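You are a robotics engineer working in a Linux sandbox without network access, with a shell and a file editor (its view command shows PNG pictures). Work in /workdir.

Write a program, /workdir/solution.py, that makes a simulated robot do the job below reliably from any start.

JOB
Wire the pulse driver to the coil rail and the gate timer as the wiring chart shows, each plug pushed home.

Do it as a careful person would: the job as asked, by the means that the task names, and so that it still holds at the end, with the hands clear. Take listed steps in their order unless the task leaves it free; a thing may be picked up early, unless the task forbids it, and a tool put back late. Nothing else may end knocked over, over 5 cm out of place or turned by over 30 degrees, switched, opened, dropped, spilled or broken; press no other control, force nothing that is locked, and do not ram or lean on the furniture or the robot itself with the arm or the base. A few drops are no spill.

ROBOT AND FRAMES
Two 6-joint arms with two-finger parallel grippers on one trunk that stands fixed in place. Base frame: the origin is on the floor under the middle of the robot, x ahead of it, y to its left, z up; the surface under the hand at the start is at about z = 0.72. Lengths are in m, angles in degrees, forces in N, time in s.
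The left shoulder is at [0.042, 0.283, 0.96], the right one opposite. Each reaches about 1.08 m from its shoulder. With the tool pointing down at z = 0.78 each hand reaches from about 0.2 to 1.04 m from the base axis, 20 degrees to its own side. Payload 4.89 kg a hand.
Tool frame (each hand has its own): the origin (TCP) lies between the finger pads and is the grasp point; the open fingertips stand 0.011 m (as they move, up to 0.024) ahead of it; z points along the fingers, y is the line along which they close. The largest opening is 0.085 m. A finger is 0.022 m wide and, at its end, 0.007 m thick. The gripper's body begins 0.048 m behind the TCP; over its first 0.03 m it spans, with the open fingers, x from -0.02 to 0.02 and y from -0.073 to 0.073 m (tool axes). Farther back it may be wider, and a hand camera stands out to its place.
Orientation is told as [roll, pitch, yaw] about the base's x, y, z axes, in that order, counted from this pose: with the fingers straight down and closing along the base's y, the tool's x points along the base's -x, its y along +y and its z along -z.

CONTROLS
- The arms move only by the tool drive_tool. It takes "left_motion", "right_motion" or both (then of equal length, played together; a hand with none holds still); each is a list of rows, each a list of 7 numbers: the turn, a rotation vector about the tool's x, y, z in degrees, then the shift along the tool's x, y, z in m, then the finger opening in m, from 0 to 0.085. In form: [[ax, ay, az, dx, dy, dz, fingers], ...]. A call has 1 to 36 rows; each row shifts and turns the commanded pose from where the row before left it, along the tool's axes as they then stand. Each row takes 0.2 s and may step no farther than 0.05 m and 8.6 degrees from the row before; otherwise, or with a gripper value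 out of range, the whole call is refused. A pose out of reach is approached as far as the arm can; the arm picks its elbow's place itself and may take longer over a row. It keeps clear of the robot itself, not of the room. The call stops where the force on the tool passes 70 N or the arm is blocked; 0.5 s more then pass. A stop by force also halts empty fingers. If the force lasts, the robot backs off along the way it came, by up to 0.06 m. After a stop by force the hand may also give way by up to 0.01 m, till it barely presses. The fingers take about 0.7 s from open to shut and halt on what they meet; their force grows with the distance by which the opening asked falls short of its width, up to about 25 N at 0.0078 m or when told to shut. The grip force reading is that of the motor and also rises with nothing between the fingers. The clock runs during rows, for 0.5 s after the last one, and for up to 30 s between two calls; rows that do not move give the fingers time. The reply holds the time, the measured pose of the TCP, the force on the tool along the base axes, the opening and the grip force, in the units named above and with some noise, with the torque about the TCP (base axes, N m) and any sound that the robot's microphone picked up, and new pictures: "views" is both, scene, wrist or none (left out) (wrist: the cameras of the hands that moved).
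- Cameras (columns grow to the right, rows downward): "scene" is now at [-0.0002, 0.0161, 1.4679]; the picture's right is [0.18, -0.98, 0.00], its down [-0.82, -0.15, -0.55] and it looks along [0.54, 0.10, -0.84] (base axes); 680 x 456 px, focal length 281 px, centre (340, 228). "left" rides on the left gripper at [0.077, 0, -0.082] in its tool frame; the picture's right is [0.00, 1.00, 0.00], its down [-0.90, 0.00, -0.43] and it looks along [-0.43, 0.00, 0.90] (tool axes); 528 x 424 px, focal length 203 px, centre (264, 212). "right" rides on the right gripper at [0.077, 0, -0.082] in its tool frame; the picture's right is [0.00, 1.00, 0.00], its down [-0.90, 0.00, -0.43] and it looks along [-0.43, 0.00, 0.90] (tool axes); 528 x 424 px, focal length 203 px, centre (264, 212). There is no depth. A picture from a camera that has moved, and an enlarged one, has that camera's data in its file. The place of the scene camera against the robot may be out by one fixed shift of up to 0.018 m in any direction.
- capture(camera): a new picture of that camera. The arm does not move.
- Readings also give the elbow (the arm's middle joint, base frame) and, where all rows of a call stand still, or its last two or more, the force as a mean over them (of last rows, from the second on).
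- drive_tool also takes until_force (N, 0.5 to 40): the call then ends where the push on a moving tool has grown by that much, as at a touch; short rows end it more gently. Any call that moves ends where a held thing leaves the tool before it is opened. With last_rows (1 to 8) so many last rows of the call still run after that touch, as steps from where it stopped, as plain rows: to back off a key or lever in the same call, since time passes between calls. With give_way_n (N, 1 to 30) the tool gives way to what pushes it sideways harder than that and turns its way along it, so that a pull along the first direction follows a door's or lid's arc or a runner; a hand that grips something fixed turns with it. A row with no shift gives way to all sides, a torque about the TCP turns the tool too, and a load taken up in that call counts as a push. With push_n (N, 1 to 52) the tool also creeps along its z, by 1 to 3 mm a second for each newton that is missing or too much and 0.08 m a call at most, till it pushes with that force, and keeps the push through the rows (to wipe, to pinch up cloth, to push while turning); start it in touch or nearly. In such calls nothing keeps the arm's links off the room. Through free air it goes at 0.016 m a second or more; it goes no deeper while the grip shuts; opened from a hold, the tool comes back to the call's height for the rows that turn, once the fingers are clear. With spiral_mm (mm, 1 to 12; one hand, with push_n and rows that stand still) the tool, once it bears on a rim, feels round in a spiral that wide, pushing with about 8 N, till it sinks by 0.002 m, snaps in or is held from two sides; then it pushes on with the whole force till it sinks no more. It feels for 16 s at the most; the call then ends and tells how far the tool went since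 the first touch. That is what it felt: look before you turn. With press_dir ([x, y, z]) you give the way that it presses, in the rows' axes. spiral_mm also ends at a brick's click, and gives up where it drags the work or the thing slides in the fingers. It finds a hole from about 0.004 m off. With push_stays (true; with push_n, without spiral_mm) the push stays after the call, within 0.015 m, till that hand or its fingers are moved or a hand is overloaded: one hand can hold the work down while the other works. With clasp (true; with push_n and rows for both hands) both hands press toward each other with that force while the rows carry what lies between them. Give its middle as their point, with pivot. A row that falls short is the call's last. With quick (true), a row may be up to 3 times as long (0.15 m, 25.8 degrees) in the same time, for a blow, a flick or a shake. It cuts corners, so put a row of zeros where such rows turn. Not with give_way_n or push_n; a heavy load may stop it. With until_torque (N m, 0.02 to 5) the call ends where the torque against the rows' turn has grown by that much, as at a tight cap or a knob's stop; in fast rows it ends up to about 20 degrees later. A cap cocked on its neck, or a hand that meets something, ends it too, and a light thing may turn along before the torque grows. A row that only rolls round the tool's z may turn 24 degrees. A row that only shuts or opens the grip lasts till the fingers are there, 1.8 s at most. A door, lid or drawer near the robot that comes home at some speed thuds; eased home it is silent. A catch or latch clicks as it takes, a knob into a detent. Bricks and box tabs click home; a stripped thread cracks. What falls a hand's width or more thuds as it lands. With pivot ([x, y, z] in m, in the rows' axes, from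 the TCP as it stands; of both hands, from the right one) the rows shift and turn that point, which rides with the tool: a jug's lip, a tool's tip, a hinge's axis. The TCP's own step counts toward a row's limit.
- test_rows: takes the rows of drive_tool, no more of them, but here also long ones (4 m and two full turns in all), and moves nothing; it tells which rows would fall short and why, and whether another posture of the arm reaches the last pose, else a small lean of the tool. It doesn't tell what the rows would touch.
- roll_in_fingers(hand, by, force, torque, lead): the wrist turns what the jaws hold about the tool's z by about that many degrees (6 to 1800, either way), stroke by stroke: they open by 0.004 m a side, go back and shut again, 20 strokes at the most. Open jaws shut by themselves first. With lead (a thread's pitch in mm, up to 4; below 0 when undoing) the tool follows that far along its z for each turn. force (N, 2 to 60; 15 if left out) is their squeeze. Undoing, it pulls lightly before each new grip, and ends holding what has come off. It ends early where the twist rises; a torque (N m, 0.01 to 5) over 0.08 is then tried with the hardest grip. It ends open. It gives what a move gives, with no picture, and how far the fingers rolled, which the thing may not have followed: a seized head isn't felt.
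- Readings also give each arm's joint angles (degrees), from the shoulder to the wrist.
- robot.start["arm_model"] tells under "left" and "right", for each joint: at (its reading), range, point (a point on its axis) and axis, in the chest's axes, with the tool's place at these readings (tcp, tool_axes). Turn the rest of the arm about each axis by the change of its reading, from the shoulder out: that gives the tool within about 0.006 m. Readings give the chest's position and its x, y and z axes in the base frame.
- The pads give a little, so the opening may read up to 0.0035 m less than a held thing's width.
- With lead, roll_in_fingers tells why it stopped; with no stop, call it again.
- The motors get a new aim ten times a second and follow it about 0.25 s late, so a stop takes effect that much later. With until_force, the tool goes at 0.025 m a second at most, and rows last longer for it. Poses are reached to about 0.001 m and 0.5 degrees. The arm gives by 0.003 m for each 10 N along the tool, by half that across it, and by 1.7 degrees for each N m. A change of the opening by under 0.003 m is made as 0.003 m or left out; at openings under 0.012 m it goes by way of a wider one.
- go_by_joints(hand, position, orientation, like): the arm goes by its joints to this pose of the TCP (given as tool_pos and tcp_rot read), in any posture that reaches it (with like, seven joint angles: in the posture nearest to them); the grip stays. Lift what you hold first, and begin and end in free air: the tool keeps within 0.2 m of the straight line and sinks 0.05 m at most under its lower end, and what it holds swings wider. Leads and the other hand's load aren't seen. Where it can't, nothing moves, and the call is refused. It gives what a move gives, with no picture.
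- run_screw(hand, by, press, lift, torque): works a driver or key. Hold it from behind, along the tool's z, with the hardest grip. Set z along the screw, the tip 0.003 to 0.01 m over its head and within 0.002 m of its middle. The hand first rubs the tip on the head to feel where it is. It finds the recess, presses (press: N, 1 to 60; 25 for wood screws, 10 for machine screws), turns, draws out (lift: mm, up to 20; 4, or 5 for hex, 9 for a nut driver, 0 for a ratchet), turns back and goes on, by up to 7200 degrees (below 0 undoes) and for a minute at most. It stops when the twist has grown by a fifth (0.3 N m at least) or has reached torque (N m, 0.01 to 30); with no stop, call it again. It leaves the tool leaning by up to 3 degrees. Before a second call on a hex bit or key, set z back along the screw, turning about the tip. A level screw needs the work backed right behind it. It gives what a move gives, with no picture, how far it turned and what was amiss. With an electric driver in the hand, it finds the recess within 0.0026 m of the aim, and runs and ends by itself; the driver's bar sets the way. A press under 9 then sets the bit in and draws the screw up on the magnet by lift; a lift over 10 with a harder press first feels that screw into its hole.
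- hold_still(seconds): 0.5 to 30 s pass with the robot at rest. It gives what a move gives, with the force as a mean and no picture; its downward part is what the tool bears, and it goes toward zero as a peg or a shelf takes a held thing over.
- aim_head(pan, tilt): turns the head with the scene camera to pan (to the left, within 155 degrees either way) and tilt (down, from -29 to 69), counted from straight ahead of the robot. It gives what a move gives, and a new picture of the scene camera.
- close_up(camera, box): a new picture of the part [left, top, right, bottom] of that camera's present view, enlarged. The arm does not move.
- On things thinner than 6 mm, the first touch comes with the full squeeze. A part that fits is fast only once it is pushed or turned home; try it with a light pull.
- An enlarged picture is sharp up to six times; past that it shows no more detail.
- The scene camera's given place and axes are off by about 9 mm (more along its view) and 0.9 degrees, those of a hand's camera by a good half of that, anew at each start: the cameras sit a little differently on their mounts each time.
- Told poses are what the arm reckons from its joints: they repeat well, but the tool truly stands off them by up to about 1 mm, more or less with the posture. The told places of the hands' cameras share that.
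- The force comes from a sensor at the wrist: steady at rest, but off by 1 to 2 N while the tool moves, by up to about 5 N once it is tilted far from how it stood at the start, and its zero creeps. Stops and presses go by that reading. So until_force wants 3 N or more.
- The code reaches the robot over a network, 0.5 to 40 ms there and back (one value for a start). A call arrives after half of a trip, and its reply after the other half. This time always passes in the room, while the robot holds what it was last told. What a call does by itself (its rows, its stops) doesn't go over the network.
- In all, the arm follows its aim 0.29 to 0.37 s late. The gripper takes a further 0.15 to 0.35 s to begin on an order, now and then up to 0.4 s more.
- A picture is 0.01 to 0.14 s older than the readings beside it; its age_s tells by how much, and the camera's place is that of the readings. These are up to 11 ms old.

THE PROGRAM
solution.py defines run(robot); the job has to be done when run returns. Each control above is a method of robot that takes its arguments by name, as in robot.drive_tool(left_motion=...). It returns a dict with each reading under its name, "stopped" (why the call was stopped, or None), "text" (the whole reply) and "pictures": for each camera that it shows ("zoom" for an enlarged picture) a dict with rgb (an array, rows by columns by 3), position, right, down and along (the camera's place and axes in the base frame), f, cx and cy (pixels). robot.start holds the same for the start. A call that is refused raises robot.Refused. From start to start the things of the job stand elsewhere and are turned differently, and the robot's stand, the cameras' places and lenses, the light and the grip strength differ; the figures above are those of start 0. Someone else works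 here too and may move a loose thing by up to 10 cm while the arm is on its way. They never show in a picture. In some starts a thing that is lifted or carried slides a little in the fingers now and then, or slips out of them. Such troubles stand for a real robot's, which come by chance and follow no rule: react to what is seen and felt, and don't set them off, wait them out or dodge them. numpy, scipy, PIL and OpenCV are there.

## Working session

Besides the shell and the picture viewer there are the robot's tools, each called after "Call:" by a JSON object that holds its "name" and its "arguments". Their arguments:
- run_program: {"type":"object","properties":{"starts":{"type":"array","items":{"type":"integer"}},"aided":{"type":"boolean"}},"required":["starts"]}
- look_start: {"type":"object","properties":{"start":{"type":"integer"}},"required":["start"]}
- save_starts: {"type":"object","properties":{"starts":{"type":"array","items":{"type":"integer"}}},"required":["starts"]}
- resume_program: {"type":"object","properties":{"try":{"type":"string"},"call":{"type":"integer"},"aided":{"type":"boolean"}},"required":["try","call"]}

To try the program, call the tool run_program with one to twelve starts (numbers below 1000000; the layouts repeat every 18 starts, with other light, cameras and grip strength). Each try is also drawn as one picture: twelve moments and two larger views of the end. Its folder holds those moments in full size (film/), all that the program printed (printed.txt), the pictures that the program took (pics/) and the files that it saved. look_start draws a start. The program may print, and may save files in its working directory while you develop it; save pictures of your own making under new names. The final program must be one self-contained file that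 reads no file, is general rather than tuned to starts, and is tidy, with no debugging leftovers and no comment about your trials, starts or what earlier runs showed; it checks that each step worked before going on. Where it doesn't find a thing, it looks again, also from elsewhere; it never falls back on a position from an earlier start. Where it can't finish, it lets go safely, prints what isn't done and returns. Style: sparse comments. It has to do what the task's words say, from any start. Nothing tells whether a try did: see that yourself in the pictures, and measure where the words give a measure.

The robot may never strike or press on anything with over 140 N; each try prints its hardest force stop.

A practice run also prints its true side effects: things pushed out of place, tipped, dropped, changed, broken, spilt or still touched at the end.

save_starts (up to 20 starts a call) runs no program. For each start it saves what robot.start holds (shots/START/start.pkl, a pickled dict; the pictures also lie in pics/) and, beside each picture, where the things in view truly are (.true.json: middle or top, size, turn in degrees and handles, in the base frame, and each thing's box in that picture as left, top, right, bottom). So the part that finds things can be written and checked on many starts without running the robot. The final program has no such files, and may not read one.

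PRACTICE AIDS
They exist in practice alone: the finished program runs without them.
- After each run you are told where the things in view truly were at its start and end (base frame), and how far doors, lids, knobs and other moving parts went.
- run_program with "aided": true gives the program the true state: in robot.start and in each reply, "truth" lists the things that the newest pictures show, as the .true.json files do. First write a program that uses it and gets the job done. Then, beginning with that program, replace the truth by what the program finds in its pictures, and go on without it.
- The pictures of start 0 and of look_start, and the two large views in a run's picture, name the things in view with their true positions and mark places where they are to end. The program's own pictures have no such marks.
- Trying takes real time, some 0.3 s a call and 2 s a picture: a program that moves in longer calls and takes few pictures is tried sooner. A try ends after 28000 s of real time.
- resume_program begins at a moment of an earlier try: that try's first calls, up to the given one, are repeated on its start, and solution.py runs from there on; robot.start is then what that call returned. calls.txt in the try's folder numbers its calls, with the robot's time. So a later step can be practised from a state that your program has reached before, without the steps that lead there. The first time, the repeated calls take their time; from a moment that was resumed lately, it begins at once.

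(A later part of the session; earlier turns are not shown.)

```bash
cd /workdir; cat src/a_core.py src/b_boxes.py src/c_sockets.py
```

```text
"""Wires the pulse driver to the coil rail and the gate timer as the wiring chart shows."""
import itertools

import cv2
import numpy as np
from scipy import ndimage
from scipy.optimize import least_squares
from scipy.spatial import cKDTree
from scipy.spatial.transform import Rotation
from scipy.stats import siegelslopes

HANDS = ('left', 'right')
UP = np.array([0.0, 0.0, 1.0])
FINGERS_DOWN = np.diag([-1.0, 1.0, -1.0])
CAMERA_AT = np.array([0.077, 0.0, -0.082])
CAMERA_AXIS = np.array([-0.43, 0.0, 0.903])
ARM_BASE = {'left': np.array([0.06, 0.42]), 'right': np.array([0.06, -0.42])}
SIDE = {'left': 1, 'right': -1}
ARM_LENGTH = 0.77
OPEN = 0.085
GAP = 0.024
FINGER_REACH = 0.023
WIDEST_TURN = np.radians(105)

TABLE = 0.72
SOCKET_Z = TABLE + 0.0337
PLUG_Z = TABLE + 0.006
BOX_TOP = TABLE + 0.07
CARRY = TABLE + 0.1
HOVER = TABLE + 0.15
HIGH = TABLE + 0.19
HANGING = TABLE + 0.45
NUT_ACROSS = 0.0132
PLUG_HALF = 0.014
PLUG_TAIL = 0.026
GRIPPED_AT = np.array([-0.005, 0.0, 0.018])
CORD = 0.33
LINK = 0.006
SPLAY = 0.9
# A hanging lead settles in one of these shapes (along its chord, backward) when it is laid out.
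LAID_SHAPES = np.array([
    [(-19, -15), (75, 62), (125, 113), (150, 120), (175, 80), (200, 45), (240, 18), (300, -8)],
    [(-19, -15), (70, 52), (120, 95), (150, 100), (175, 75), (195, 20), (225, -35), (265, -90)]]) / 1000
HUES = {'red': 2, 'orange': 25, 'yellow': 50, 'green': 140, 'blue': 219}
COLOURS = (*HUES, 'black')
NAMES = [f'{group} {n}' for group in ('COIL', 'OUT', 'IN', 'GATE') for n in (1, 2, 3)]
# Per socket: its box, and how far it sits to the left of that box's middle.
SOCKET_BOX = np.array([0] * 3 + [1] * 6 + [2] * 3)
SOCKET_SIDE = np.array([36, 0, -36, 98, 62, 26, -26, -62, -98, 36, 0, -36]) / 1000
SOCKET_VIEWS = ((0, -20, 0.25), (32, -12, 0.24), (-32, -22, 0.23), (16, -26, 0.22), (-16, -12, 0.25))


class Trouble(Exception):
    """A step that did not work."""


def unit(v):
    return v / (np.linalg.norm(v, axis=-1, keepdims=True) + 1e-12)


def heading(yaw):
    return np.array([np.cos(yaw), np.sin(yaw), 0.0])


def beside(yaw):
    return np.array([-np.sin(yaw), np.cos(yaw), 0.0])


def yaw_of(way):
    return np.arctan2(way[1], way[0])


def level(place, z):
    return np.append(place[:2], z)


def wrap(angle):
    return (angle + np.pi) % (2 * np.pi) - np.pi


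def attitude(yaw, pitch=0.0, roll=0.0):
    return Rotation.from_euler('xyz', [roll, pitch, yaw]).as_matrix() @ FINGERS_DOWN


def turned(rotvec):
    return Rotation.from_rotvec(rotvec).as_matrix()


def turn_between(a, b):
    return Rotation.from_matrix(a.T @ b).as_rotvec()


def tips_at(place, height):
    """The TCP's place that puts the fingertips so high above the table."""
    return level(place, TABLE + FINGER_REACH + height)


def reach_left(hand, places):
    """How far places lie within a hand's reach and clear of both shoulders; below 0 where they do not."""
    wrist = np.sqrt(np.maximum(ARM_LENGTH ** 2 - (places[..., 2] - TABLE) ** 2, 0))
    stretch = np.linalg.norm(places[..., :2] - ARM_BASE[hand], axis=-1)
    apart = np.linalg.norm(places[..., :2] - [0.14, -0.33 * SIDE[hand]], axis=-1)
    folded = np.interp(places[..., 2] - TABLE, (0.025, 0.08, 0.18), (0.295, 0.28, 0.235))
    return np.min([np.hypot(wrist + 0.1, 0.133) - stretch, stretch - folded, apart - 0.27, places[..., 0] - 0.24], axis=0)


def within_reach(hand, place):
    """The nearest place on the way to the hand's own side that it reaches."""
    way = place + np.outer(np.linspace(0, 1, 60), [0.45, 0.25 * SIDE[hand], place[2]] - place)
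    return way[np.argmax(reach_left(hand, way) > 0)]


def resampled(points, step):
    way = np.concatenate([[0], np.cumsum(np.linalg.norm(np.diff(points, axis=0), axis=1))])
    return np.stack([np.interp(np.arange(0, way[-1], step), way, p) for p in points.T], -1)


def sample(image, px, border=cv2.BORDER_REPLICATE):
    px = np.asarray(px, np.float32) - 0.5
    flat = px.reshape(-1, px.shape[-2], 2) if px.ndim > 1 else px.reshape(1, 1, 2)
    out = cv2.remap(image, flat[..., 0], flat[..., 1], cv2.INTER_LINEAR, borderMode=border)
    return out.reshape(px.shape[:-1] + image.shape[2:])


def blur(image, sigma):
    return cv2.GaussianBlur(image, (0, 0), sigma)


class View:
    """A picture and its camera; mount is the camera's shift and turn against its told place."""

    def __init__(self, picture, mount=np.zeros(6)):
        self.picture = picture
        self.rgb = np.asarray(picture['rgb'], np.float32)
        self.f = picture['f']
        self.centre = np.array([picture['cx'], picture['cy']])
        self.size = np.array(self.rgb.shape[1::-1])
        self.told_at = np.array(picture['position'], float)
        axes = np.column_stack([picture[k] for k in ('right', 'down', 'along')])
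        self.told_axes = Rotation.from_matrix(axes).as_matrix()
        self.set_mount(mount)

    def set_mount(self, mount):
        self.at = self.told_at + self.told_axes @ mount[:3]
        self.axes = self.told_axes @ turned(mount[3:])

    def project(self, points):
        local = (np.asarray(points) - self.at) @ self.axes
        return self.centre + self.f * local[..., :2] / np.maximum(local[..., 2:], 1e-3)

    def ray(self, px):
        flat = (np.asarray(px) - self.centre) / self.f
        return unit(np.concatenate([flat, np.ones(flat.shape[:-1] + (1,))], -1) @ self.axes.T)

    def on_plane(self, px, point, normal=UP):
        ray = self.ray(px)
        return self.at + ray * ((point - self.at) @ normal / (ray @ normal))[..., None]

    def holds(self, px, margin=1):
        return np.all((px > margin) & (px < self.size - margin), axis=-1)


class Sheet:
    """A regular grid on a plane: columns run along right, rows along down."""

    def __init__(self, middle, right, down, width, height, step):
        self.right, self.down, self.step = right, down, step
        self.shape = (int(round(height / step)), int(round(width / step)))
        self.origin = middle - step * (right * (self.shape[1] - 1) + down * (self.shape[0] - 1)) / 2

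    def point(self, col, row):
        col, row = np.asarray(col, float)[..., None], np.asarray(row, float)[..., None]
        return self.origin + self.step * (col * self.right + row * self.down)

    def cell(self, points):
        d = (np.asarray(points) - self.origin) / self.step
        return np.stack([d @ self.right, d @ self.down], -1)

    def points(self):
        return self.point(*np.meshgrid(np.arange(self.shape[1]), np.arange(self.shape[0])))

    def draw(self, view):
        px = view.project(self.points())
        return sample(view.rgb, px), view.holds(px)


class Arms:
    """Moves the hands along waypoints and keeps track of their commanded poses."""

    def __init__(self, robot):
        self.robot = robot
        self.reading = robot.start
        self.aim = {h: self.pose(h) for h in HANDS}
        self.grip = {h: min(self.width(h), OPEN) for h in HANDS}
        self.mount = {h: np.zeros(6) for h in HANDS}
        self.snapped = False

    def pose(self, hand):
        roll, pitch, yaw = np.radians(self.reading[hand + '_tcp_rot'])
        return np.array(self.reading[hand + '_tool_pos']), attitude(yaw, pitch, roll)

    def width(self, hand):
        return self.reading[hand + '_width']

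    def rows(self, paths, step):
        """Rows that bring the hands to each of their waypoints at the same time."""
        poses, rows = dict(self.aim), {h: [] for h in paths}
        for waypoints in zip(*paths.values()):
            moves = [(turn_between(poses[h][1], axes), at - poses[h][0]) for h, (at, axes, _) in zip(paths, waypoints)]
            n = int(np.ceil(max(max(np.linalg.norm(shift) / step, np.linalg.norm(turn) / np.radians(8.4), 1)
                                for turn, shift in moves)))
            for h, (turn, shift), (target, target_axes, grip) in zip(paths, moves, waypoints):
                axes = poses[h][1]
                self.grip[h] = self.grip[h] if grip is None else grip
                for _ in range(n):
                    rows[h].append([float(v) for v in (*np.degrees(turn / n), *(axes.T @ shift / n), self.grip[h])])
                    axes = axes @ turned(turn / n)
                poses[h] = target, target_axes
        return rows

    def drive(self, **arguments):
        self.reading = self.robot.drive_tool(**arguments)
        self.snapped |= 'snap' in self.reading['text']

    def move(self, paths, step=0.048, settle=0, loaded=False, **options):
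        """paths: for each hand equally many waypoints (place, axes, opening or None)."""
        rows = {h: r + [[0.0] * 6 + [float(self.grip[h])]] * settle for h, r in self.rows(paths, step).items()}
        count = max(map(len, rows.values()))
        for first in range(0, count, 36):
            self.drive(**{h + '_motion': r[first:first + 36] for h, r in rows.items()}, **options)
            if self.reading['stopped']:
                break
        for h, path in paths.items():
            at, axes = self.pose(h)
            target, target_axes, _ = path[-1]
            if self.reading['stopped'] or (not loaded and np.linalg.norm(at - target) > 0.004):
                self.aim[h] = at, axes
            elif loaded:
                self.aim[h] = target, target_axes
            else:
                trust = np.clip(np.abs(at - target) / 0.0018, 0.3, 0.9)
                self.aim[h] = (target + trust * (at - target),
                               target_axes @ turned(0.3 * turn_between(target_axes, axes)))
        return self.reading

    def travel(self, paths, **options):
        """A move through free air that has to arrive."""
        reading = self.move(paths, **options)
        for h, path in paths.items():
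            if reading['stopped'] or np.linalg.norm(self.pose(h)[0] - path[-1][0]) > 0.006:
                raise Trouble(f"the {h} hand did not arrive ({reading['stopped']})")
        return reading

    def camera(self, hand):
        """The hand's camera where it is now, without a new picture."""
        at, axes = self.pose(hand)
        along = axes @ unit(CAMERA_AXIS)
        picture = dict(self.robot.start['pictures'][hand], position=at + axes @ CAMERA_AT,
                       right=axes[:, 1], down=np.cross(along, axes[:, 1]), along=along)
        return View(picture, self.mount[hand])

    def look(self, hand, points=None, most=6.0):
        """A new picture, enlarged so that it just holds the given points."""
        if points is not None:
            camera = self.camera(hand)
            px = camera.project(points).reshape(-1, 2)
            low, high = np.maximum(px.min(0), 0), np.minimum(px.max(0), camera.size)
            half = camera.size / 2 * max(((high - low) / camera.size).max(), 1 / most)
            if half[0] < 0.45 * camera.size[0]:
                middle = np.clip((low + high) / 2, half, camera.size - half)
                box = [int(round(v)) for v in (*(middle - half), *(middle + half))]
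                return View(self.robot.close_up(camera=hand, box=box)['pictures']['zoom'], self.mount[hand])
        return View(self.robot.capture(camera=hand)['pictures'][hand], self.mount[hand])


def gazing(target, distance, yaw, pitch, roll=0.0):
    """The tool's pose that puts the target in the middle of the hand's picture."""
    axes = attitude(yaw, pitch, roll)
    return target - axes @ (distance * unit(CAMERA_AXIS) + CAMERA_AT), axes


def balanced(rgb, grey):
    return rgb * (np.mean(grey) / np.maximum(grey, 1))


def hue_and_chroma(rgb):
    hsv = cv2.cvtColor(np.asarray(rgb, np.float32).reshape(-1, 1, 3), cv2.COLOR_RGB2HSV).reshape(np.shape(rgb))
    return hsv[..., 0], hsv[..., 1], hsv[..., 2]


def hue_gap(hue, other):
    return np.abs((hue - other + 180) % 360 - 180)


def blobs(mask, sheet, least):
    count, _, stats, middles = cv2.connectedComponentsWithStats(mask.astype(np.uint8))
    found = [(stats[i, 4] * sheet.step ** 2, sheet.point(*middles[i])) for i in range(1, count)]
    return sorted((b for b in found if b[0] > least), key=lambda b: -b[0])


def rough_boxes(view):
    """The three boxes (x, y, z, yaw of each front) from the purple timer and the blue driver, or None."""
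    sheet = Sheet(np.array([0.65, 0.0, BOX_TOP]), -beside(0), -heading(0), 1.6, 0.9, 0.003)
    rgb, seen = sheet.draw(view)
    _, chroma, value = hue_and_chroma(rgb)
    plain = seen & (chroma < 0.25) & (value > 70) & (value < 235)
    if plain.sum() < 200:
        return None
    hue, chroma, value = hue_and_chroma(balanced(blur(rgb, 1), np.median(rgb[plain], axis=0)))

    def areas(middle, least):
        mask = (seen & (hue_gap(hue, middle) < 28) & (chroma > 0.2) & (value > 25)).astype(np.uint8)
        mask = cv2.morphologyEx(mask, cv2.MORPH_OPEN, np.ones((3, 3)))
        return blobs(cv2.morphologyEx(mask, cv2.MORPH_CLOSE, np.ones((13, 13))), sheet, least)

    for size, timer in areas(290, 0.004):
        for _, driver in areas(212, 0.004):
            row = driver - timer
            if size < 0.03 and 0.12 < np.linalg.norm(row) < 0.3 and row[1] > abs(row[0]):
                yaw = np.arctan2(-row[0], row[1])
                front = timer - 0.04 * heading(yaw)
                return np.array([[*(front + side * beside(yaw))[:2], SOCKET_Z, yaw] for side in (0.438, 0.216, 0)])
    return None


def socket_places(boxes):
    own = boxes[SOCKET_BOX]
    return own[:, :3] + SOCKET_SIDE[:, None] * np.stack([beside(yaw) for yaw in own[:, 3]])


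def hexagon(across, per_side):
    """Points on a nut's outline (column, row) and their outward normals."""
    angles = np.repeat(np.arange(6) * np.pi / 3, per_side)
    normals = np.stack([np.cos(angles), np.sin(angles)], -1)
    along = np.tile(np.linspace(-0.2, 0.2, per_side), 6)[:, None] * across
    return normals * across / 2 + along * normals[:, ::-1] * [-1, 1], normals


def nut_scores(rgb, step):
    """How much each cell of a front panel looks like a dark hole in a nut."""
    image = np.log(blur(rgb, 0.0005 / step) + 12)
    rows, cols = np.indices(image.shape[:2])
    cells = np.stack([cols, rows], -1) + 0.5
    angles = np.arange(12) * np.pi / 6
    ring = np.stack([np.cos(angles), np.sin(angles)], -1) / step
    nut = np.stack([sample(image, cells + 0.0053 * d) for d in ring])
    panel = np.stack([sample(image, cells + 0.0096 * d) for d in ring])
    contrast = np.sort(np.linalg.norm(nut - panel, axis=-1), axis=0)[2]
    uneven = np.median(np.linalg.norm(panel - np.median(panel, axis=0), axis=-1), axis=0)
    hole = np.sort(nut.mean(-1), axis=0)[2] - image.mean(-1)
    return np.minimum(contrast - 2 * uneven, 1.5 * hole)


def nut_middle(view, place, yaw):
    """The pixel of a socket's middle, from the outline of its nut, or None."""
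    sheet = Sheet(place, -beside(yaw), -UP, 0.024, 0.024, 0.0002)
    rgb, seen = sheet.draw(view)
    if not seen[15:-15, 15:-15].all():
        return None
    image = blur(rgb, 1.0)
    panel = np.median(np.concatenate([image[:, :12], image[:, -12:]], 1).reshape(-1, 3), axis=0)
    outline, normals = hexagon(NUT_ACROSS / sheet.step, 7)
    middle, grow = np.array(sheet.shape[::-1]) / 2, 0.0
    for reach in (9, 6, 6):
        steps = np.arange(-reach, reach + 1)
        cuts = sample(image, (middle + outline + grow * normals)[:, None] + steps[:, None] * normals[:, None])
        fall = -np.diff(np.linalg.norm(cuts - panel, axis=-1), axis=1)
        weight = np.maximum(fall - 0.4 * fall.max(1, keepdims=True), 0) + 1e-9
        edge = weight @ (steps[1:] - 0.5) / weight.sum(1)
        design = np.column_stack([normals, np.ones(len(normals))])
        fit = least_squares(lambda p: design @ p - edge, np.zeros(3), loss='cauchy', f_scale=0.5)
        middle, grow = middle + fit.x[:2], grow + fit.x[2]
    if np.mean(np.abs(fit.fun) < 1.3) < 0.7 or abs(grow) > 5:
        return None
    return view.project(sheet.point(*(middle - 0.5)))


def sight_group(view, boxes, group, reach):
    """The pixels of a group of three sockets that lies within reach of where it is expected."""
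    places = socket_places(boxes)[3 * group:3 * group + 3]
    yaw = boxes[SOCKET_BOX[3 * group], 3]
    sheet = Sheet(places[1], -beside(yaw), -UP, 0.1 + 2 * reach, 0.03 + 2 * reach, 0.0006)
    rgb, seen = sheet.draw(view)
    score = nut_scores(rgb, sheet.step) * ndimage.binary_erosion(seen, iterations=8)
    peaks = np.argwhere((score == ndimage.maximum_filter(score, 15)) & (score > 0.04))
    peaks = sorted(peaks, key=lambda p: -score[tuple(p)])[:10]
    found = [(score[r, c], sheet.point(c, r)) for r, c in peaks]
    if reach < 0.01:
        chosen = [next((p for _, p in found if np.linalg.norm(p - place) < reach), None) for place in places]
    else:
        chosen, best = [], 0
        for trio in itertools.combinations(sorted(found, key=lambda f: -f[1] @ beside(yaw)), 3):
            a, b, c = (p for _, p in trio)
            even = np.linalg.norm(a + c - 2 * b) < 0.004 and abs(a[2] - c[2]) < 0.012
            strength = sum(s for s, _ in trio) * (1 - np.linalg.norm(b - places[1]) / (3 * reach))
            if even and 0.06 < np.linalg.norm(a - c) < 0.086 and strength > best:
                chosen, best = [a, b, c], strength
    sights = {3 * group + k: nut_middle(view, p, yaw) for k, p in enumerate(chosen) if p is not None}
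    return {k: px for k, px in sights.items() if px is not None}


def adjust(boxes, sightings):
    """Fits the boxes and both cameras' mounts to the sightings (hand, view, {socket: pixel})."""
    def unpack(p):
        return p[:12].reshape(3, 4), dict(zip(HANDS, p[12:24].reshape(2, 6))), p[24:].reshape(-1, 6)

    def misfit(p):
        now, mounts, wobble = unpack(p)
        places = socket_places(now)
        out = []
        for (hand, view, sights), extra in zip(sightings, wobble):
            view.set_mount(mounts[hand] + extra)
            seen = np.array(list(sights.values()))
            out.append(((view.project(places[list(sights)]) - seen) / view.f / 0.0005).ravel())
        moved = now - boxes
        out += [(moved / [0.05, 0.05, 1, 0.2]).ravel(), (np.diff(moved, axis=0) / [0.02, 0.02, 1, 0.02]).ravel()]
        out += [(now[:, 2] - SOCKET_Z) / 0.0005]
        out += [m / [0.0035, 0.0035, 0.007, 0.007, 0.007, 0.007] for m in mounts.values()]
        return np.concatenate(out + [(wobble / np.repeat([0.0002, 0.0005], 3)).ravel()])

    start = np.concatenate([boxes.ravel(), np.zeros(12 + 6 * len(sightings))])
    fit = least_squares(misfit, start, x_scale=0.001, loss='soft_l1', f_scale=3.0, max_nfev=40)
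    count = 2 * sum(len(s[2]) for s in sightings)
    now, mounts, _ = unpack(fit.x)
    for hand, view, _ in sightings:
        view.set_mount(mounts[hand])
    return now, mounts, np.sqrt(np.mean(fit.fun[:count] ** 2))
```

```bash
cd /workdir; cat src/d_leads.py src/d2_held.py
```

```text
def colour_shares(ratio, spread):
    """How much of each lead colour a cell shows, from its ratio to the background."""
    hue, _, value = hue_and_chroma(ratio)
    chroma = value - ratio.min(-1)
    share = np.clip(2.5 * chroma / np.maximum(ndimage.maximum_filter(chroma, spread), 0.45) - 0.75, 0, 1)
    gaps = np.stack([hue_gap(hue, h) for h in HUES.values()])
    shares = {c: share * (gaps.argmin(0) == k) * (gaps[k] < 25) for k, c in enumerate(HUES)}
    shares['black'] = np.clip((0.72 - value) / 0.2, 0, 1) * np.clip((0.24 - chroma) / 0.1, 0, 1)
    return {c: s.astype(np.float32) for c, s in shares.items()}


def terminal_dots(dark, step):
    """The cells of the chart's row of twelve dots, from left to right, or None."""
    spots = blur(cv2.morphologyEx(dark, cv2.MORPH_OPEN, disc(0.007, step)), 0.002 / step)
    peaks = np.argwhere((spots == ndimage.maximum_filter(spots, int(0.018 / step))) & (spots > 0.25))
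    peaks = np.array(sorted(sorted(peaks, key=lambda p: -spots[tuple(p)])[:60], key=lambda p: p[1]))
    best, dots = 0, None
    for a, b in itertools.combinations(peaks, 2):
        if 0.2 < (b[1] - a[1]) * step < 0.6 and abs(b[0] - a[0]) < 0.25 * (b[1] - a[1]):
            off = peaks[:, 0] - np.interp(peaks[:, 1], [a[1], b[1]], [a[0], b[0]], -1e3, -1e3)
            row = peaks[np.abs(off) * step < 0.003]
            gaps = np.diff(row[:, 1])
            if len(row) == 12 and gaps.max() < 1.6 * gaps.min() and spots[tuple(row.T)].sum() > best:
                best, dots = spots[tuple(row.T)].sum(), row[:, ::-1]
    return dots


def read_chart(view, place, yaw):
    """The colour of the wire at each of the twelve sockets, or None."""
    sheet = Sheet(place, -beside(yaw), -unit(UP + 0.35 * heading(yaw)), 0.66, 0.3, 0.001)
    rgb, seen = sheet.draw(view)
    rgb = blur(rgb, 0.8)
    paper = blur(cv2.morphologyEx(rgb, cv2.MORPH_CLOSE, np.ones((25, 25))), 3)
    ratio = (rgb + 2) / (paper + 2)
    dots = terminal_dots((1 - ratio.max(-1)) * seen, sheet.step)
    if dots is None:
        return None
    gap = np.median(np.diff(dots[:, 0]))
    stub = np.stack(np.meshgrid(np.linspace(-0.25, 0.25, 17), np.linspace(0.6, 0.75, 4)), -1) * gap
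    colours = []
    for dot in dots:
        across = sample(ratio, dot + stub + 0.5).mean(0)
        wire = across[across.min(-1).argmin()]
        hue = hue_and_chroma(wire)[0]
        coloured = np.ptp(wire) > 0.3 * (1 - wire.min())
        colours.append(min(HUES, key=lambda c: hue_gap(hue, HUES[c])) if coloured else 'black')
    return colours if all(colours.count(c) == 2 for c in COLOURS) else None


def patch(along, across):
    """Points in a plug's own axes (given in mm), on both sides of its axis."""
    return np.array([(a, s * b) for a in along for b in across for s in (1, -1)]) / 1000


def disc(size, step):
    return cv2.getStructuringElement(cv2.MORPH_ELLIPSE, (int(size / step) | 1,) * 2)


def floor_cells(rgb, seen, step):
    """The wide warm-coloured areas that reach the border of what is seen."""
    hue, chroma, _ = hue_and_chroma(blur(rgb, 0.001 / step))
    warm = ((chroma > 0.13) & (hue_gap(hue, 30) < 40) & seen).astype(np.uint8)
    labels, count = ndimage.label(cv2.morphologyEx(warm, cv2.MORPH_OPEN, disc(0.014, step)))
    border = ~ndimage.binary_erosion(seen, iterations=3)
    floor = np.zeros(seen.shape, np.uint8)
    for k in range(1, count + 1):
        if (border & (labels == k)).sum() * step / 3 > 0.05:
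            floor[labels == k] = 1
    return cv2.dilate(floor, disc(0.008, step)) > 0


PLUG_SHOWS = [(0.35, patch(np.linspace(-12.5, 12.5, 11), (1.5, 4.5))),
              (0.15, patch((10.5, 12.5), (1.5, 3.5))),
              (0.30, patch((-17, -20, -23), (1,))),
              (0.20, patch((-27, -31), (0.3,)))]
PLUG_FRONT = [(0.25, patch((15.5, 17.5), (3, 5))), (0.35, patch((17, 21, 25, 30), (0.5, 1.5)))]
PLUG_SIDES = [(0.45, patch(np.linspace(-12, 12, 9), (7.5, 9))), (0.20, patch((-18, -22, -26), (6.5,)))]


class Plug:
    """A plug on the table; score is 0 where it is hidden and only its cord's course tells its place."""

    def __init__(self, colour, place, yaw, score=0.0, course=None):
        self.colour, self.place, self.yaw, self.score, self.course = colour, place, yaw, score, course

    @classmethod
    def ending(cls, colour, course):
        """The plug at the end of a course."""
        way = unit(course[-1] - course[-4])
        return cls(colour, course[-1] + PLUG_TAIL * way, yaw_of(way), 0.0, course[::-1])

    def points(self, local):
        return self.place + local[..., :1] * heading(self.yaw) + local[..., 1:] * beside(self.yaw)


class Ground:
    """Pictures from one place, laid on the table and split into the leads' colours."""

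    def __init__(self, views, sheet, free):
        self.eye, self.sheet = views[0].at, sheet
        step = sheet.step
        self.seen = np.zeros(sheet.shape, bool)
        self.shares = {c: np.zeros(sheet.shape, np.float32) for c in COLOURS}
        for view in views:
            rgb, seen = sheet.draw(view)
            seen &= free
            if seen.sum() < 100:
                continue
            rgb = balanced(rgb, np.median(rgb[seen], axis=0)).astype(np.float32)
            seen &= ~floor_cells(rgb, seen, step)
            bright = np.where(seen, rgb.mean(-1), np.median(rgb.mean(-1)[seen]))
            small = cv2.resize(bright.clip(0, 255), None, fx=step / 0.002, fy=step / 0.002, interpolation=cv2.INTER_AREA)
            table = cv2.resize(cv2.medianBlur(small.astype(np.uint8), 35), sheet.shape[::-1]).astype(np.float32)
            ratio = (blur(rgb, 0.0005 / step) + 2) / (table[..., None] + 2)
            for colour, share in colour_shares(ratio, int(0.007 / step) | 1).items():
                self.shares[colour] = np.maximum(self.shares[colour], share * seen)
            self.seen |= seen
        self.any = np.clip(sum(self.shares.values()), 0, 1)
        # What is dark right beside a coloured lead may be its shadow.
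        coloured = np.clip(sum(self.shares[c] for c in HUES), 0, 1)
        bodies = cv2.morphologyEx(coloured, cv2.MORPH_OPEN, disc(0.008, step))
        shade = np.maximum(cv2.dilate(coloured, disc(0.011, step)), cv2.dilate(bodies, disc(0.024, step)))
        self.sure = dict(self.shares, black=self.shares['black'] * (1 - 0.6 * shade))

    def at(self, image, points, outside=0.0):
        return sample(image - np.float32(outside), self.sheet.cell(points) + 0.5, cv2.BORDER_CONSTANT) + outside

    def widened(self, place, yaw):
        """How much wider a round thing looks from the side."""
        ray = self.eye - place
        return np.hypot(1, ray @ beside(yaw) / ray[2])

    def match(self, shows, own, place):
        """The best place, heading and score of a plug near the given place."""
        yaw = 0.0
        for shift, turn, turns in ((0.003, 15, 12), (0.001, 4, 4), (0.0003, 1, 3)):
            steps = shift * np.arange(-4, 5)
            places = place + np.array([(x, y, 0) for x in steps for y in steps])
            yaws = yaw + np.radians(turn) * np.arange(-turns, turns + 1)
            sides = []
            for image, pattern in ((shows, PLUG_SHOWS), (own, PLUG_FRONT), (own, PLUG_SIDES)):
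                local = np.concatenate([points for _, points in pattern])
                weights = np.concatenate([np.full(len(points), w / len(points)) for w, points in pattern])
                spots = np.stack([Plug(None, 0, y).points(local * [1, self.widened(place, y)]) for y in yaws])
                values = self.at(image, places[:, None, None] + spots) * weights
                sides.append(np.stack([values[..., ::2].sum(-1), values[..., 1::2].sum(-1)]))
            # A shadow or the lead's other plug may lie along one side.
            spill = 1.7 * sides[2].min(0) + 0.3 * sides[2].max(0)
            scores = sides[0].sum(0) - sides[1].sum(0) - spill
            i, j = np.unravel_index(scores.argmax(), scores.shape)
            place, yaw = places[i], yaws[j]
        return place, wrap(yaw), scores.max()

    def plugs(self, colour):
        """The plugs of a colour that lie on the table, the surest first."""
        own, step = self.sure[colour], self.sheet.step
        filled = cv2.morphologyEx(own, cv2.MORPH_CLOSE, disc(0.006, step))
        shows = blur(np.maximum(filled, 0.55 * self.any), 0.0006 / step)
        spills = blur(np.where(self.seen, own, np.float32(0.4)), 0.0006 / step)
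        body = blur(filled, 0.004 / step)
        peaks = np.argwhere((body == ndimage.maximum_filter(body, int(0.012 / step))) & (body > 0.45))
        tried, found = [], []
        for row, col in sorted(peaks, key=lambda p: -body[tuple(p)]):
            place = self.sheet.point(col, row)
            if len(tried) < 14 and all(np.linalg.norm(place - other) > 0.008 for other in tried):
                tried.append(place)
                found.append(Plug(colour, *self.match(shows, spills, place)))
        kept = []
        for plug in sorted(found, key=lambda p: -p.score):
            if plug.score > 0.6 and all(np.linalg.norm(plug.place - other.place) > 0.035
                                        or abs((plug.place - other.place) @ beside(other.yaw)) > 0.009
                                        for other in kept):
                kept.append(plug)
        return kept

    def trace(self, plug, length=CORD):
        """The course of the cord from a plug's tail."""
        step = self.sheet.step
        shows = np.where(self.seen, np.maximum(self.sure[plug.colour], 0.5 * self.any), np.float32(0.3))
        shows = blur(np.minimum(shows, 0.3 + blur(shows, 0.0015 / step)), 0.0007 / step)
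        turns = np.radians(np.arange(-36, 37, 6))
        points = plug.points(np.array([[[-PLUG_TAIL, 0.0]]]))
        yaws, scores = np.array([plug.yaw + np.pi]), np.zeros(1)
        for _ in range(int(length / LINK)):
            new = yaws[:, None] + turns
            ends = points[:, -1:] + LINK * np.stack([np.cos(new), np.sin(new), 0 * new], -1)
            total = (scores[:, None] + self.at(shows, ends, 0.3) - 1.2 * turns ** 2).ravel()
            order = np.argsort(-total)
            states = np.column_stack([ends.reshape(-1, 3)[:, :2] // 0.002, new.ravel() // 0.2]) @ [1e6, 1e3, 1]
            keep = order[np.sort(np.unique(states[order], return_index=True)[1])[:80]]
            points = np.concatenate([points[keep // len(turns)], ends.reshape(-1, 1, 3)[keep]], 1)
            yaws, scores = new.ravel()[keep], total[keep]
        return points[0]

    def shown(self, colour, course):
        """How much of a course shows the colour."""
        return self.at(self.sure[colour], course).mean()

    def legs(self, colour):
        """The two courses that run from a lead's outermost bend to its ends, or None."""
        labels, count = ndimage.label(blur(self.sure[colour], 0.001 / self.sheet.step) > 0.55)
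        sizes = np.bincount(labels.ravel())[1:] * self.sheet.step ** 2
        found = []
        for k in np.argsort(-sizes)[:5]:
            if sizes[k] > 6e-5:
                cells = np.argwhere(labels == k + 1)
                row, col = cells[cells[:, 0] > cells[:, 0].max() - 0.004 / self.sheet.step].mean(0)
                ways = (self.sheet.right, -self.sheet.right)
                starts = [Plug(colour, self.sheet.point(col, row) + PLUG_TAIL * way, yaw_of(way)) for way in ways]
                found.append([self.trace(start, CORD / 2) for start in starts])
        return max(found, key=lambda legs: self.shown(colour, np.concatenate(legs)), default=None)

    def refit(self, colour, course):
        """A course that was seen from elsewhere, shifted sideways onto the cord."""
        across = np.cross(UP, unit(np.gradient(course, axis=0)))
        shifts = np.linspace(-0.012, 0.012, 49)
        shows = self.at(self.sure[colour], course[:, None] + shifts[:, None] * across[:, None])
        shows = ndimage.gaussian_filter(shows, (1.5, 3), mode='nearest') - 15 * np.abs(shifts)
        return course + shifts[shows.argmax(1), None] * across

    def foreign(self, plug, course):
        """A map of all that is not this plug or the given part of its cord."""
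        mine = np.zeros(self.sheet.shape, np.uint8)
        wide = self.widened(plug.place, plug.yaw)
        margin = 0.007 if plug.colour == 'black' else 0.003
        for points, radius in ((plug.points(np.array([[0.011, 0.0], [-0.018, 0.0]])), margin + 0.006 * wide),
                               (course, 0.005 * wide)):
            cells = np.round(self.sheet.cell(points)).astype(np.int32)
            cv2.polylines(mine, [cells], False, 1, int(2 * radius / self.sheet.step))
        others = sum(share * (1 - mine if c == plug.colour else 1) for c, share in self.sure.items())
        return np.clip(2 * others - 1, 0, 1).astype(np.float32)

    def area(self, image, place, yaw, along, across):
        """How much of the map (mm2) lies within so many mm along and across from a place."""
        local = patch(np.arange(-along, along + 0.5), np.arange(0.5, across))
        return self.at(image, Plug(None, place, yaw).points(local)).sum()

    def standing_out(self, colour, socket, yaw):
        """How far a plug's shoulder lies beyond its place at home in this socket, or None without a plug."""
        outs = np.arange(0.008, 0.056, 0.0005)
        local = patch(-1000 * outs, (3.5, 4.5))
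        wide = self.at(self.shares[colour], Plug(None, socket, yaw).points(local)).reshape(len(outs), -1).mean(1)
        fit = np.cumsum(wide - 0.5)
        gap = outs[fit.argmax()] - 2 * PLUG_HALF
        return gap if fit.max() > 8 and gap < 0.016 else None



class Lead:
    """A lead as it lies: its loose ends, and its line in steps of 1 mm from the first of them on."""

    def __init__(self, ground, colour, ends, halves):
        self.colour, self.ends = colour, ends
        self.line = resampled(np.concatenate([halves[0], halves[1][::-1]]), 0.001)
        self.tree = cKDTree(self.line)
        across = np.cross(UP, unit(np.gradient(self.line, axis=0)))
        shows = np.where(ndimage.binary_erosion(ground.seen, iterations=3), ground.shares[colour], np.float32(1))
        self.shows = ground.at(shows, self.line + np.array([-0.0008, 0, 0.0008])[:, None, None] * across, 1).max(0)
        self.beneath = {}

    def distance(self, points):
        return np.minimum(self.tree.query(points, distance_upper_bound=0.04)[0], 0.04)

    def under(self, other):
        """Where along its line the other lead is seen on top of it."""
        distance, nearest = other.tree.query(self.line)
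        unbroken = ndimage.minimum_filter1d(other.shows, 3)[nearest]
        return (distance < 0.0025) & (self.shows < np.minimum(unbroken - 0.1, 0.7))

    def seen_from(self, plug):
        """The line from this end on, and how many of its points come before anything lies on it."""
        order = slice(None, None, 1 if plug is self.ends[0] else -1)
        covered = np.any([np.zeros(len(self.line)), *self.beneath.values()], axis=0)[order]
        return self.line[order], int(np.append(covered, True).argmax())

    def side(self, plug):
        """1 for the end that is on the left when the lead lies in its natural bend, else -1."""
        line = self.seen_from(plug)[0] - plug.place
        return 1 if np.cross(line[:-1], line[1:])[:, 2].sum() > 0 else -1


def plug_edges():
    """The edges of a plug seen from behind and above, as lines of points (along, across, up), and their weights."""
    def rim(along, radius, first, last):
        angles = np.radians(np.linspace(first, last, 5))
        return np.column_stack([along + 0 * angles, radius * np.sin(angles), radius * np.cos(angles)])

    def flank(first, last):
        return np.linspace((*first, 0), (*last, 0), 5)

    edges = np.array([rim(13.8, 5.6, 0, 25), rim(13.8, 5.6, 25, 55), rim(-12.9, 5.6, 0, 30), rim(-12.9, 5.6, 30, 60),
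                      rim(-14, 4.2, 0, 60), rim(-24.1, 3, 0, 60), rim(-24.1, 3, 90, 135), flank((-17, 3.8), (-24, 3)),
                      flank((13, 5.55), (4, 5.55)), flank((0, 5.55), (-13, 5.55))]) / 1000
    return np.concatenate([edges, edges * [1, -1, 1]]), np.tile([5, 5, 5, 5, 3, 4, 5, 6, 6, 6], 2) / 100


def fit_in_fingers(view, at, axes, expected, on_table=False):
    """A held plug's middle in the tool's axes, and how far its pin dips."""
    edges, weights = plug_edges()
    along, across, up = np.moveaxis(edges, -1, 0)
    image, pose = np.log(view.rgb + 12), expected
    x, _, z = unit(expected[:3] + (at - view.at) @ axes)
    ways = np.array([[z / 1000, 0, -x / 1000, 0], [0, 0.001, 0, 0], [x / 1000, 0, z / 1000, 0], [0, 0, 0, np.radians(1)]])
    for sigma, steps, counts in ((0.35, (0.5, 0.5, 0, 2), (15, 2, 0, 10)), (0.2, (0.25, 0.25, 2, 1.2), (2, 1, 4, 4)),
                                 (0.15, (0.1, 0.1, 0.5, 0.5), (2, 2, 2, 2))):
        sigma *= view.f / 130
        slopes = [sigma / 8 * cv2.Sobel(blur(image, sigma), cv2.CV_32F, dx, 1 - dx) for dx in (1, 0)]
        poses = pose + np.array(list(itertools.product(*(s * np.arange(-n, n + 1) for s, n in zip(steps, counts))))) @ ways
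        x, y, z, dip = poses.T[..., None, None]
        local = np.stack([x - along * np.cos(dip) - up * np.sin(dip), y + across, z + along * np.sin(dip) - up * np.cos(dip)], -1)
        px = view.project(at + local @ axes.T)
        middles, runs = (px[:, :, 1:] + px[:, :, :-1]) / 2, unit(np.diff(px, axis=2))
        right, down = (sample(slope, middles.reshape(len(px), -1, 2)).reshape(*runs.shape[:-1], 3) for slope in slopes)
        strength = np.linalg.norm((right * runs[..., 1:] - down * runs[..., :1]).mean(2), axis=-1)
        off = poses - expected
        # A tilted plug rests on one of its rims.
        off[:, 2] += on_table * PLUG_HALF * np.abs(np.sin(poses[:, 3]))
        scores = strength / (strength + 0.08) @ weights - 0.6 * np.sqrt(np.abs(off[:, [0, 2]])).sum(1) - 0.1 * np.abs(off[:, 3])
        pose = poses[scores.argmax()]
    return pose, scores.max()
```

```bash
cd /workdir; cat src/e_bench.py
```

```text
def log(*words):  # dbg
    with open('log.txt', 'a') as f:  # dbg
        print(*[np.round(w, 4) if isinstance(w, (np.ndarray, float)) else w for w in words], file=f)  # dbg


class Bench:
    """The boxes and the chart, and the hands' moves and looks in front of them."""

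    def __init__(self, robot):
        self.robot = robot
        self.arms = Arms(robot)
        self.boxes = self.chart = self.front = self.hand = None
        self.seated = set()
        self.held = dict.fromkeys(HANDS)

    def note(self, *words):  # dbg
        r, h = self.arms.reading, self.hand or 'left'  # dbg
        heard = [t for t in r['text'].split('\n') if 'heard' in t]  # dbg
        log('%6.1f' % r['time_s'], *words, '|', h[0], r[h + '_tool_pos'], r[h + '_tcp_rot'], r[h + '_force'], r[h + '_width'], r[h + '_finger_force'], r.get('stopped'), *heard)  # dbg

    @property
    def yaw(self):
        return self.boxes[1, 3]

    @property
    def sockets(self):
        return socket_places(self.boxes)

    @property
    def other(self):
        return HANDS[self.hand == 'left']

    def spot(self, out, left, z):
        """A place given by its distance in front of the driver and to the left of its middle."""
        return level(self.boxes[1, :3] - out * heading(self.yaw) + left * beside(self.yaw), z)

    def out(self, points):
        return (self.boxes[1, :3] - points) @ heading(self.yaw)

    def left(self, points):
        return (points - self.boxes[1, :3]) @ beside(self.yaw)

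    def pair(self, colour):
        """The left and the right socket of a lead."""
        return [k for k in range(12) if self.chart[k] == colour]

    # Finding the boxes and reading the chart

    def first_looks(self):
        for camera in ('right', 'left', 'scene'):
            yield View(self.robot.start['pictures'][camera])
        for x, y in ((0.55, -0.15), (0.7, -0.15), (0.55, -0.35), (0.55, 0.1)):
            self.use('right')
            self.arms.move({'right': [(np.array([x, y, 1.15]), attitude(0), OPEN)]}, settle=1)
            yield self.arms.look('right')

    def measure_sockets(self, boxes):
        """Both hands look at the sockets from several sides; tells whether the sightings agree."""
        arms, sightings = self.arms, []
        groups = {'left': (0, 1), 'right': (2, 3)}
        looks = np.zeros(4, int)
        self.hand = None
        for turn, pitch, distance in SOCKET_VIEWS:
            places, yaw = socket_places(boxes).reshape(2, 6, 3), boxes[1, 3]
            poses = [gazing(part.mean(0) + 0.01 * UP, distance, yaw + np.radians(turn), np.radians(pitch))
                     for part in places]
            arms.move({h: [(*pose, OPEN)] for h, pose in zip(HANDS, poses)}, settle=1)
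            for hand, part in zip(HANDS, places):
                margin = (0.02 if looks[list(groups[hand])].all() else 0.055) * beside(yaw)
                view = arms.look(hand, np.concatenate([part + margin, part - margin]))
                sights = {}
                for group in groups[hand]:
                    found = sight_group(view, boxes, group, 0.007 if looks[group] else 0.035)
                    if len(found) >= 2:
                        looks[group] += 1
                        sights.update(found)
                if sights:
                    sightings.append((hand, view, sights))
            if not sightings:
                continue
            boxes, arms.mount, misfit = adjust(boxes, sightings)
            self.note('sockets', looks, misfit)  # dbg
            if looks.min() >= 3 and misfit < 3:
                break
        self.boxes = boxes
        return looks.min() >= 2 and misfit < 3

    def survey(self):
        for view in self.first_looks():
            boxes = rough_boxes(view)
            if boxes is not None and self.measure_sockets(boxes):
                log('boxes', self.boxes.ravel(), self.arms.mount)  # dbg
                return
        raise Trouble('the sockets were not found')

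    def read_chart(self):
        for left, back, pitch in ((0, 0.36, -38), (0.06, 0.4, -34), (-0.06, 0.4, -34), (0, 0.46, -28)):
            self.use('left')
            target = self.spot(-0.18, left, SOCKET_Z + 0.18)
            self.go(*gazing(target, back, self.yaw, np.radians(pitch)), OPEN, strict=False)
            view = self.arms.look('left', target + np.outer([-0.27, 0.27], beside(self.yaw)))
            self.chart = read_chart(view, self.spot(-0.2, left, SOCKET_Z + 0.165), self.yaw)
            self.note('chart', self.chart)  # dbg
            if self.chart:
                return
        raise Trouble('the wiring chart could not be read')

    # Moving one hand while the other waits

    def use(self, hand):
        """Makes a hand the working one; the other goes aside unless it holds something."""
        if hand != self.hand:
            self.hand = hand
            if not self.held[self.other]:
                self.park(self.other)

    def park(self, hand):
        at, axes = self.arms.aim[hand]
        rest = np.array([0.4, 0.6 * SIDE[hand], 1.05]) if self.boxes is None else self.spot(0.18, 0.55 * SIDE[hand], 1.05)
        self.arms.move({hand: [(level(at, max(at[2], HOVER)), axes, None), (rest, attitude(0), None)]})

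    def hand_for(self, *places):
        spare = {hand: reach_left(hand, np.array(places)).min() for hand in HANDS}
        return self.hand if spare[self.hand] > 0.08 else max(HANDS, key=spare.get)

    def go(self, at, axes, grip=None, by=(), strict=True, **options):
        path = [(p, a, grip) for p, a in (*by, (at, axes))]
        return (self.arms.travel if strict else self.arms.move)({self.hand: path}, **options)

    def rise(self, height):
        """The waypoint straight above the hand, if it is lower than that."""
        at, axes = self.arms.aim[self.hand]
        return [(level(at, height), axes)] if at[2] < height - 0.005 else []

    def facing(self, along):
        """The hand's heading for gripping something that runs this way."""
        turn = wrap(along - self.yaw)
        return self.yaw + (turn if abs(turn) < WIDEST_TURN else wrap(turn + np.pi))

    def has_room(self, place, yaw, gap):
        """Whether the gripper clears the boxes and the plugs in them when it is down there."""
        turn = yaw - self.yaw
        if self.out(place) < 0.004 + 0.02 * abs(np.cos(turn)) + 0.057 * abs(np.sin(turn)):
            return False
        tails = self.sockets[sorted(self.seated), None] - np.outer([0.02, 0.03, 0.04], heading(self.yaw)) - place
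        return not np.any((np.abs(tails @ heading(yaw)) < 0.017) & (np.abs(tails @ beside(yaw)) < gap / 2 + 0.02))

    # Looking at the leads

    def ground(self, views, sheet):
        points = sheet.points()
        rays = (points - views[0].at) @ self.arms.pose(self.hand)[1]
        clear_of_fingers = rays[..., 0] > -0.6 * rays[..., 2]
        return Ground(views, sheet, clear_of_fingers & self.on_table(points))

    def on_table(self, points):
        return (self.out(points) > 0.004) & (self.out(points) < np.polyval(self.front, self.left(points)) - 0.003)

    def table_front(self, views):
        """The table's front edge as a line: its distance from the driver against the way to the left."""
        sheet = Sheet(self.spot(0.28, 0, PLUG_Z), -beside(self.yaw), -heading(self.yaw), 0.56, 0.12, 0.001)
        edge = []
        for view in views:
            rgb, seen = sheet.draw(view)
            table = ndimage.median_filter(np.median(rgb[:30], axis=0), (61, 1))
            plain = seen & (np.abs(np.log((rgb + 2) / (table + 2))).max(-1) < 0.25)
            columns = np.flatnonzero(seen[:40].all(0))
            edge.append(sheet.point(columns, np.cumsum(plain - 0.5, axis=0).argmax(0)[columns]))
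        edge = np.concatenate(edge)[::4]
        return siegelslopes(self.out(edge), self.left(edge))[:2]

    def overview(self, left=0.0):
        self.go(self.spot(0.11, left, TABLE + 0.29), attitude(self.yaw), GAP, by=self.rise(HOVER), settle=1)
        views = [self.arms.look(self.hand, [self.spot(out, side, PLUG_Z) for out in (-0.02, 0.3) for side in half])
                 for half in ((0.35, -0.025), (0.025, -0.35))]
        self.front = self.table_front(views)
        return self.ground(views, Sheet(self.spot(0.155, 0, PLUG_Z), -beside(self.yaw), -heading(self.yaw), 0.74, 0.31, 0.001))

    def look_down(self, place, along):
        """Looks from straight above a place at what lies behind and around it."""
        yaw = self.yaw + np.clip(wrap(self.facing(along) - self.yaw), -1.2, 1.2)
        at = within_reach(self.hand, level(place + CAMERA_AT[0] * heading(yaw), HOVER))
        self.go(at, attitude(yaw), GAP, by=self.rise(HOVER), settle=1)
        sheet = Sheet(level(place, PLUG_Z) - 0.02 * heading(along), -beside(yaw), -heading(yaw), 0.2, 0.2, 0.0006)
        return self.ground([self.arms.look(self.hand, sheet.points()[::20, ::20])], sheet)

    def seen_in(self, ground, socket):
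        """How a plug in a socket appears on the table's plane."""
        ray = self.sockets[socket] - PLUG_HALF * heading(self.yaw) - ground.eye
        return Plug(self.chart[socket], ground.eye + ray * (PLUG_Z - ground.eye[2]) / ray[2], self.yaw)

    def loose(self, ground, colour):
        """The plugs of a colour on the table, without those that are in their sockets."""
        inside = [self.seen_in(ground, k).points(np.array([[0, 0], [-0.016, 0]])) for k in self.pair(colour) if k in self.seated]
        return [plug for plug in ground.plugs(colour)
                if all(np.linalg.norm(plug.place - p, axis=-1).min() > 0.012 for p in inside)]

    def ends(self, ground, colour):
        """The loose ends of a lead, each with the course of its cord."""
        seated = [k for k in self.pair(colour) if k in self.seated]
        plugs = self.loose(ground, colour)
        for plug in plugs:
            plug.course = ground.trace(plug)
            plug.score -= max(0.7 - ground.shown(colour, plug.course[:14]), 0)
        plugs = sorted((p for p in plugs if p.score > 0.55), key=lambda p: -p.score)
        if seated:
            hidden = Plug.ending(colour, ground.trace(self.seen_in(ground, seated[0])))
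            return [next((p for p in plugs if p.score > 0.85 or np.linalg.norm(p.place - hidden.place) < 0.04), hidden)]
        if plugs:
            hidden = Plug.ending(colour, plugs[0].course)
            twins = (p for p in plugs[1:] if p.score > 0.85 or np.linalg.norm(p.place - hidden.place) < 0.03)
            return [plugs[0], next(twins, hidden)]
        legs = ground.legs(colour)
        if legs is None:
            return []
        course = np.concatenate([legs[0][:0:-1], legs[1]])
        return [Plug.ending(colour, course), Plug.ending(colour, course[::-1])]

    def lead(self, ground, colour):
        """A lead as it lies, or None if it is not found."""
        seated = [self.seen_in(ground, k) for k in self.pair(colour) if k in self.seated]
        ends = self.ends(ground, colour) if len(seated) < 2 else []
        links = int(CORD / 2 / LINK) + 1
        halves = [np.concatenate([plug.points(np.array([[0.012, 0.0]])), plug.course[:links]]) for plug in ends]
        halves += [ground.trace(plug, CORD / 2) for plug in seated]
        return Lead(ground, colour, ends, halves) if len(halves) == 2 else None

    def inspect(self, plug, within):
        """Looks closely where a plug should be; gives it as it lies now or None, and what lies around."""
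        for _ in range(2):
            ground = self.look_down(plug.place, plug.yaw)
            near = [p for p in self.loose(ground, plug.colour) if np.linalg.norm(p.place - plug.place) < within]
            if not near:
                return None, ground
            found = max(near, key=lambda p: p.score - 3 * np.linalg.norm(p.place - plug.place))
            if np.linalg.norm(found.place - plug.place) < 0.02:
                break
            plug, within = found, 0.02
        found.course = ground.trace(found, 0.06)
        return found, ground

    def look_at_fingers(self):
        at, axes = self.arms.pose(self.hand)
        return self.arms.look(self.hand, at + np.array([(0.025, 0, 0.018), (-0.025, 0, 0.005)]) @ axes.T, 4)

    def held_colour(self, view):
        at, axes = self.arms.pose(self.hand)
        local = np.array([[(x, y, 0.016) for x in np.linspace(-0.002, 0.014, 17)] for y in np.linspace(-0.3, 0.3, 7)])
        points = at + local * [1, max(self.arms.width(self.hand), 0.003), 1] @ axes.T
        lines = np.median(sample(blur(view.rgb, 2), view.project(points)), axis=1)
        hue, chroma, value = hue_and_chroma(balanced(lines, np.median(view.rgb, axis=(0, 1))))
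        k = np.argmax(chroma * value)
        log('    colour', np.round(lines[k]), float(hue[k]), float(chroma[k]))  # dbg
        return min(HUES, key=lambda c: hue_gap(hue[k], HUES[c])) if chroma[k] > 0.25 and chroma[k] * value[k] > 8 else 'black'

    def plug_gaps(self):
        """How far the plug in each socket stands out beyond its place at home; None for an empty socket."""
        gaps = []
        for group in range(4):
            sockets = range(3 * group, 3 * group + 3)
            middle = self.sockets[sockets[1]] - 0.025 * heading(self.yaw)
            self.use(self.hand_for(middle))
            self.go(level(middle + CAMERA_AT[0] * heading(self.yaw), HOVER + 0.04), attitude(self.yaw), GAP,
                    by=self.rise(HOVER), settle=1)
            sheet = Sheet(middle - 0.015 * heading(self.yaw), -beside(self.yaw), -heading(self.yaw), 0.14, 0.08, 0.0004)
            ground = self.ground([self.arms.look(self.hand, sheet.points()[::20, ::20])], sheet)
            gaps += [ground.standing_out(self.chart[k], self.sockets[k], self.boxes[SOCKET_BOX[k], 3]) for k in sockets]
        self.note('gaps', [g if g is None else round(float(g) * 1000, 1) for g in gaps])  # dbg
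        return gaps
```

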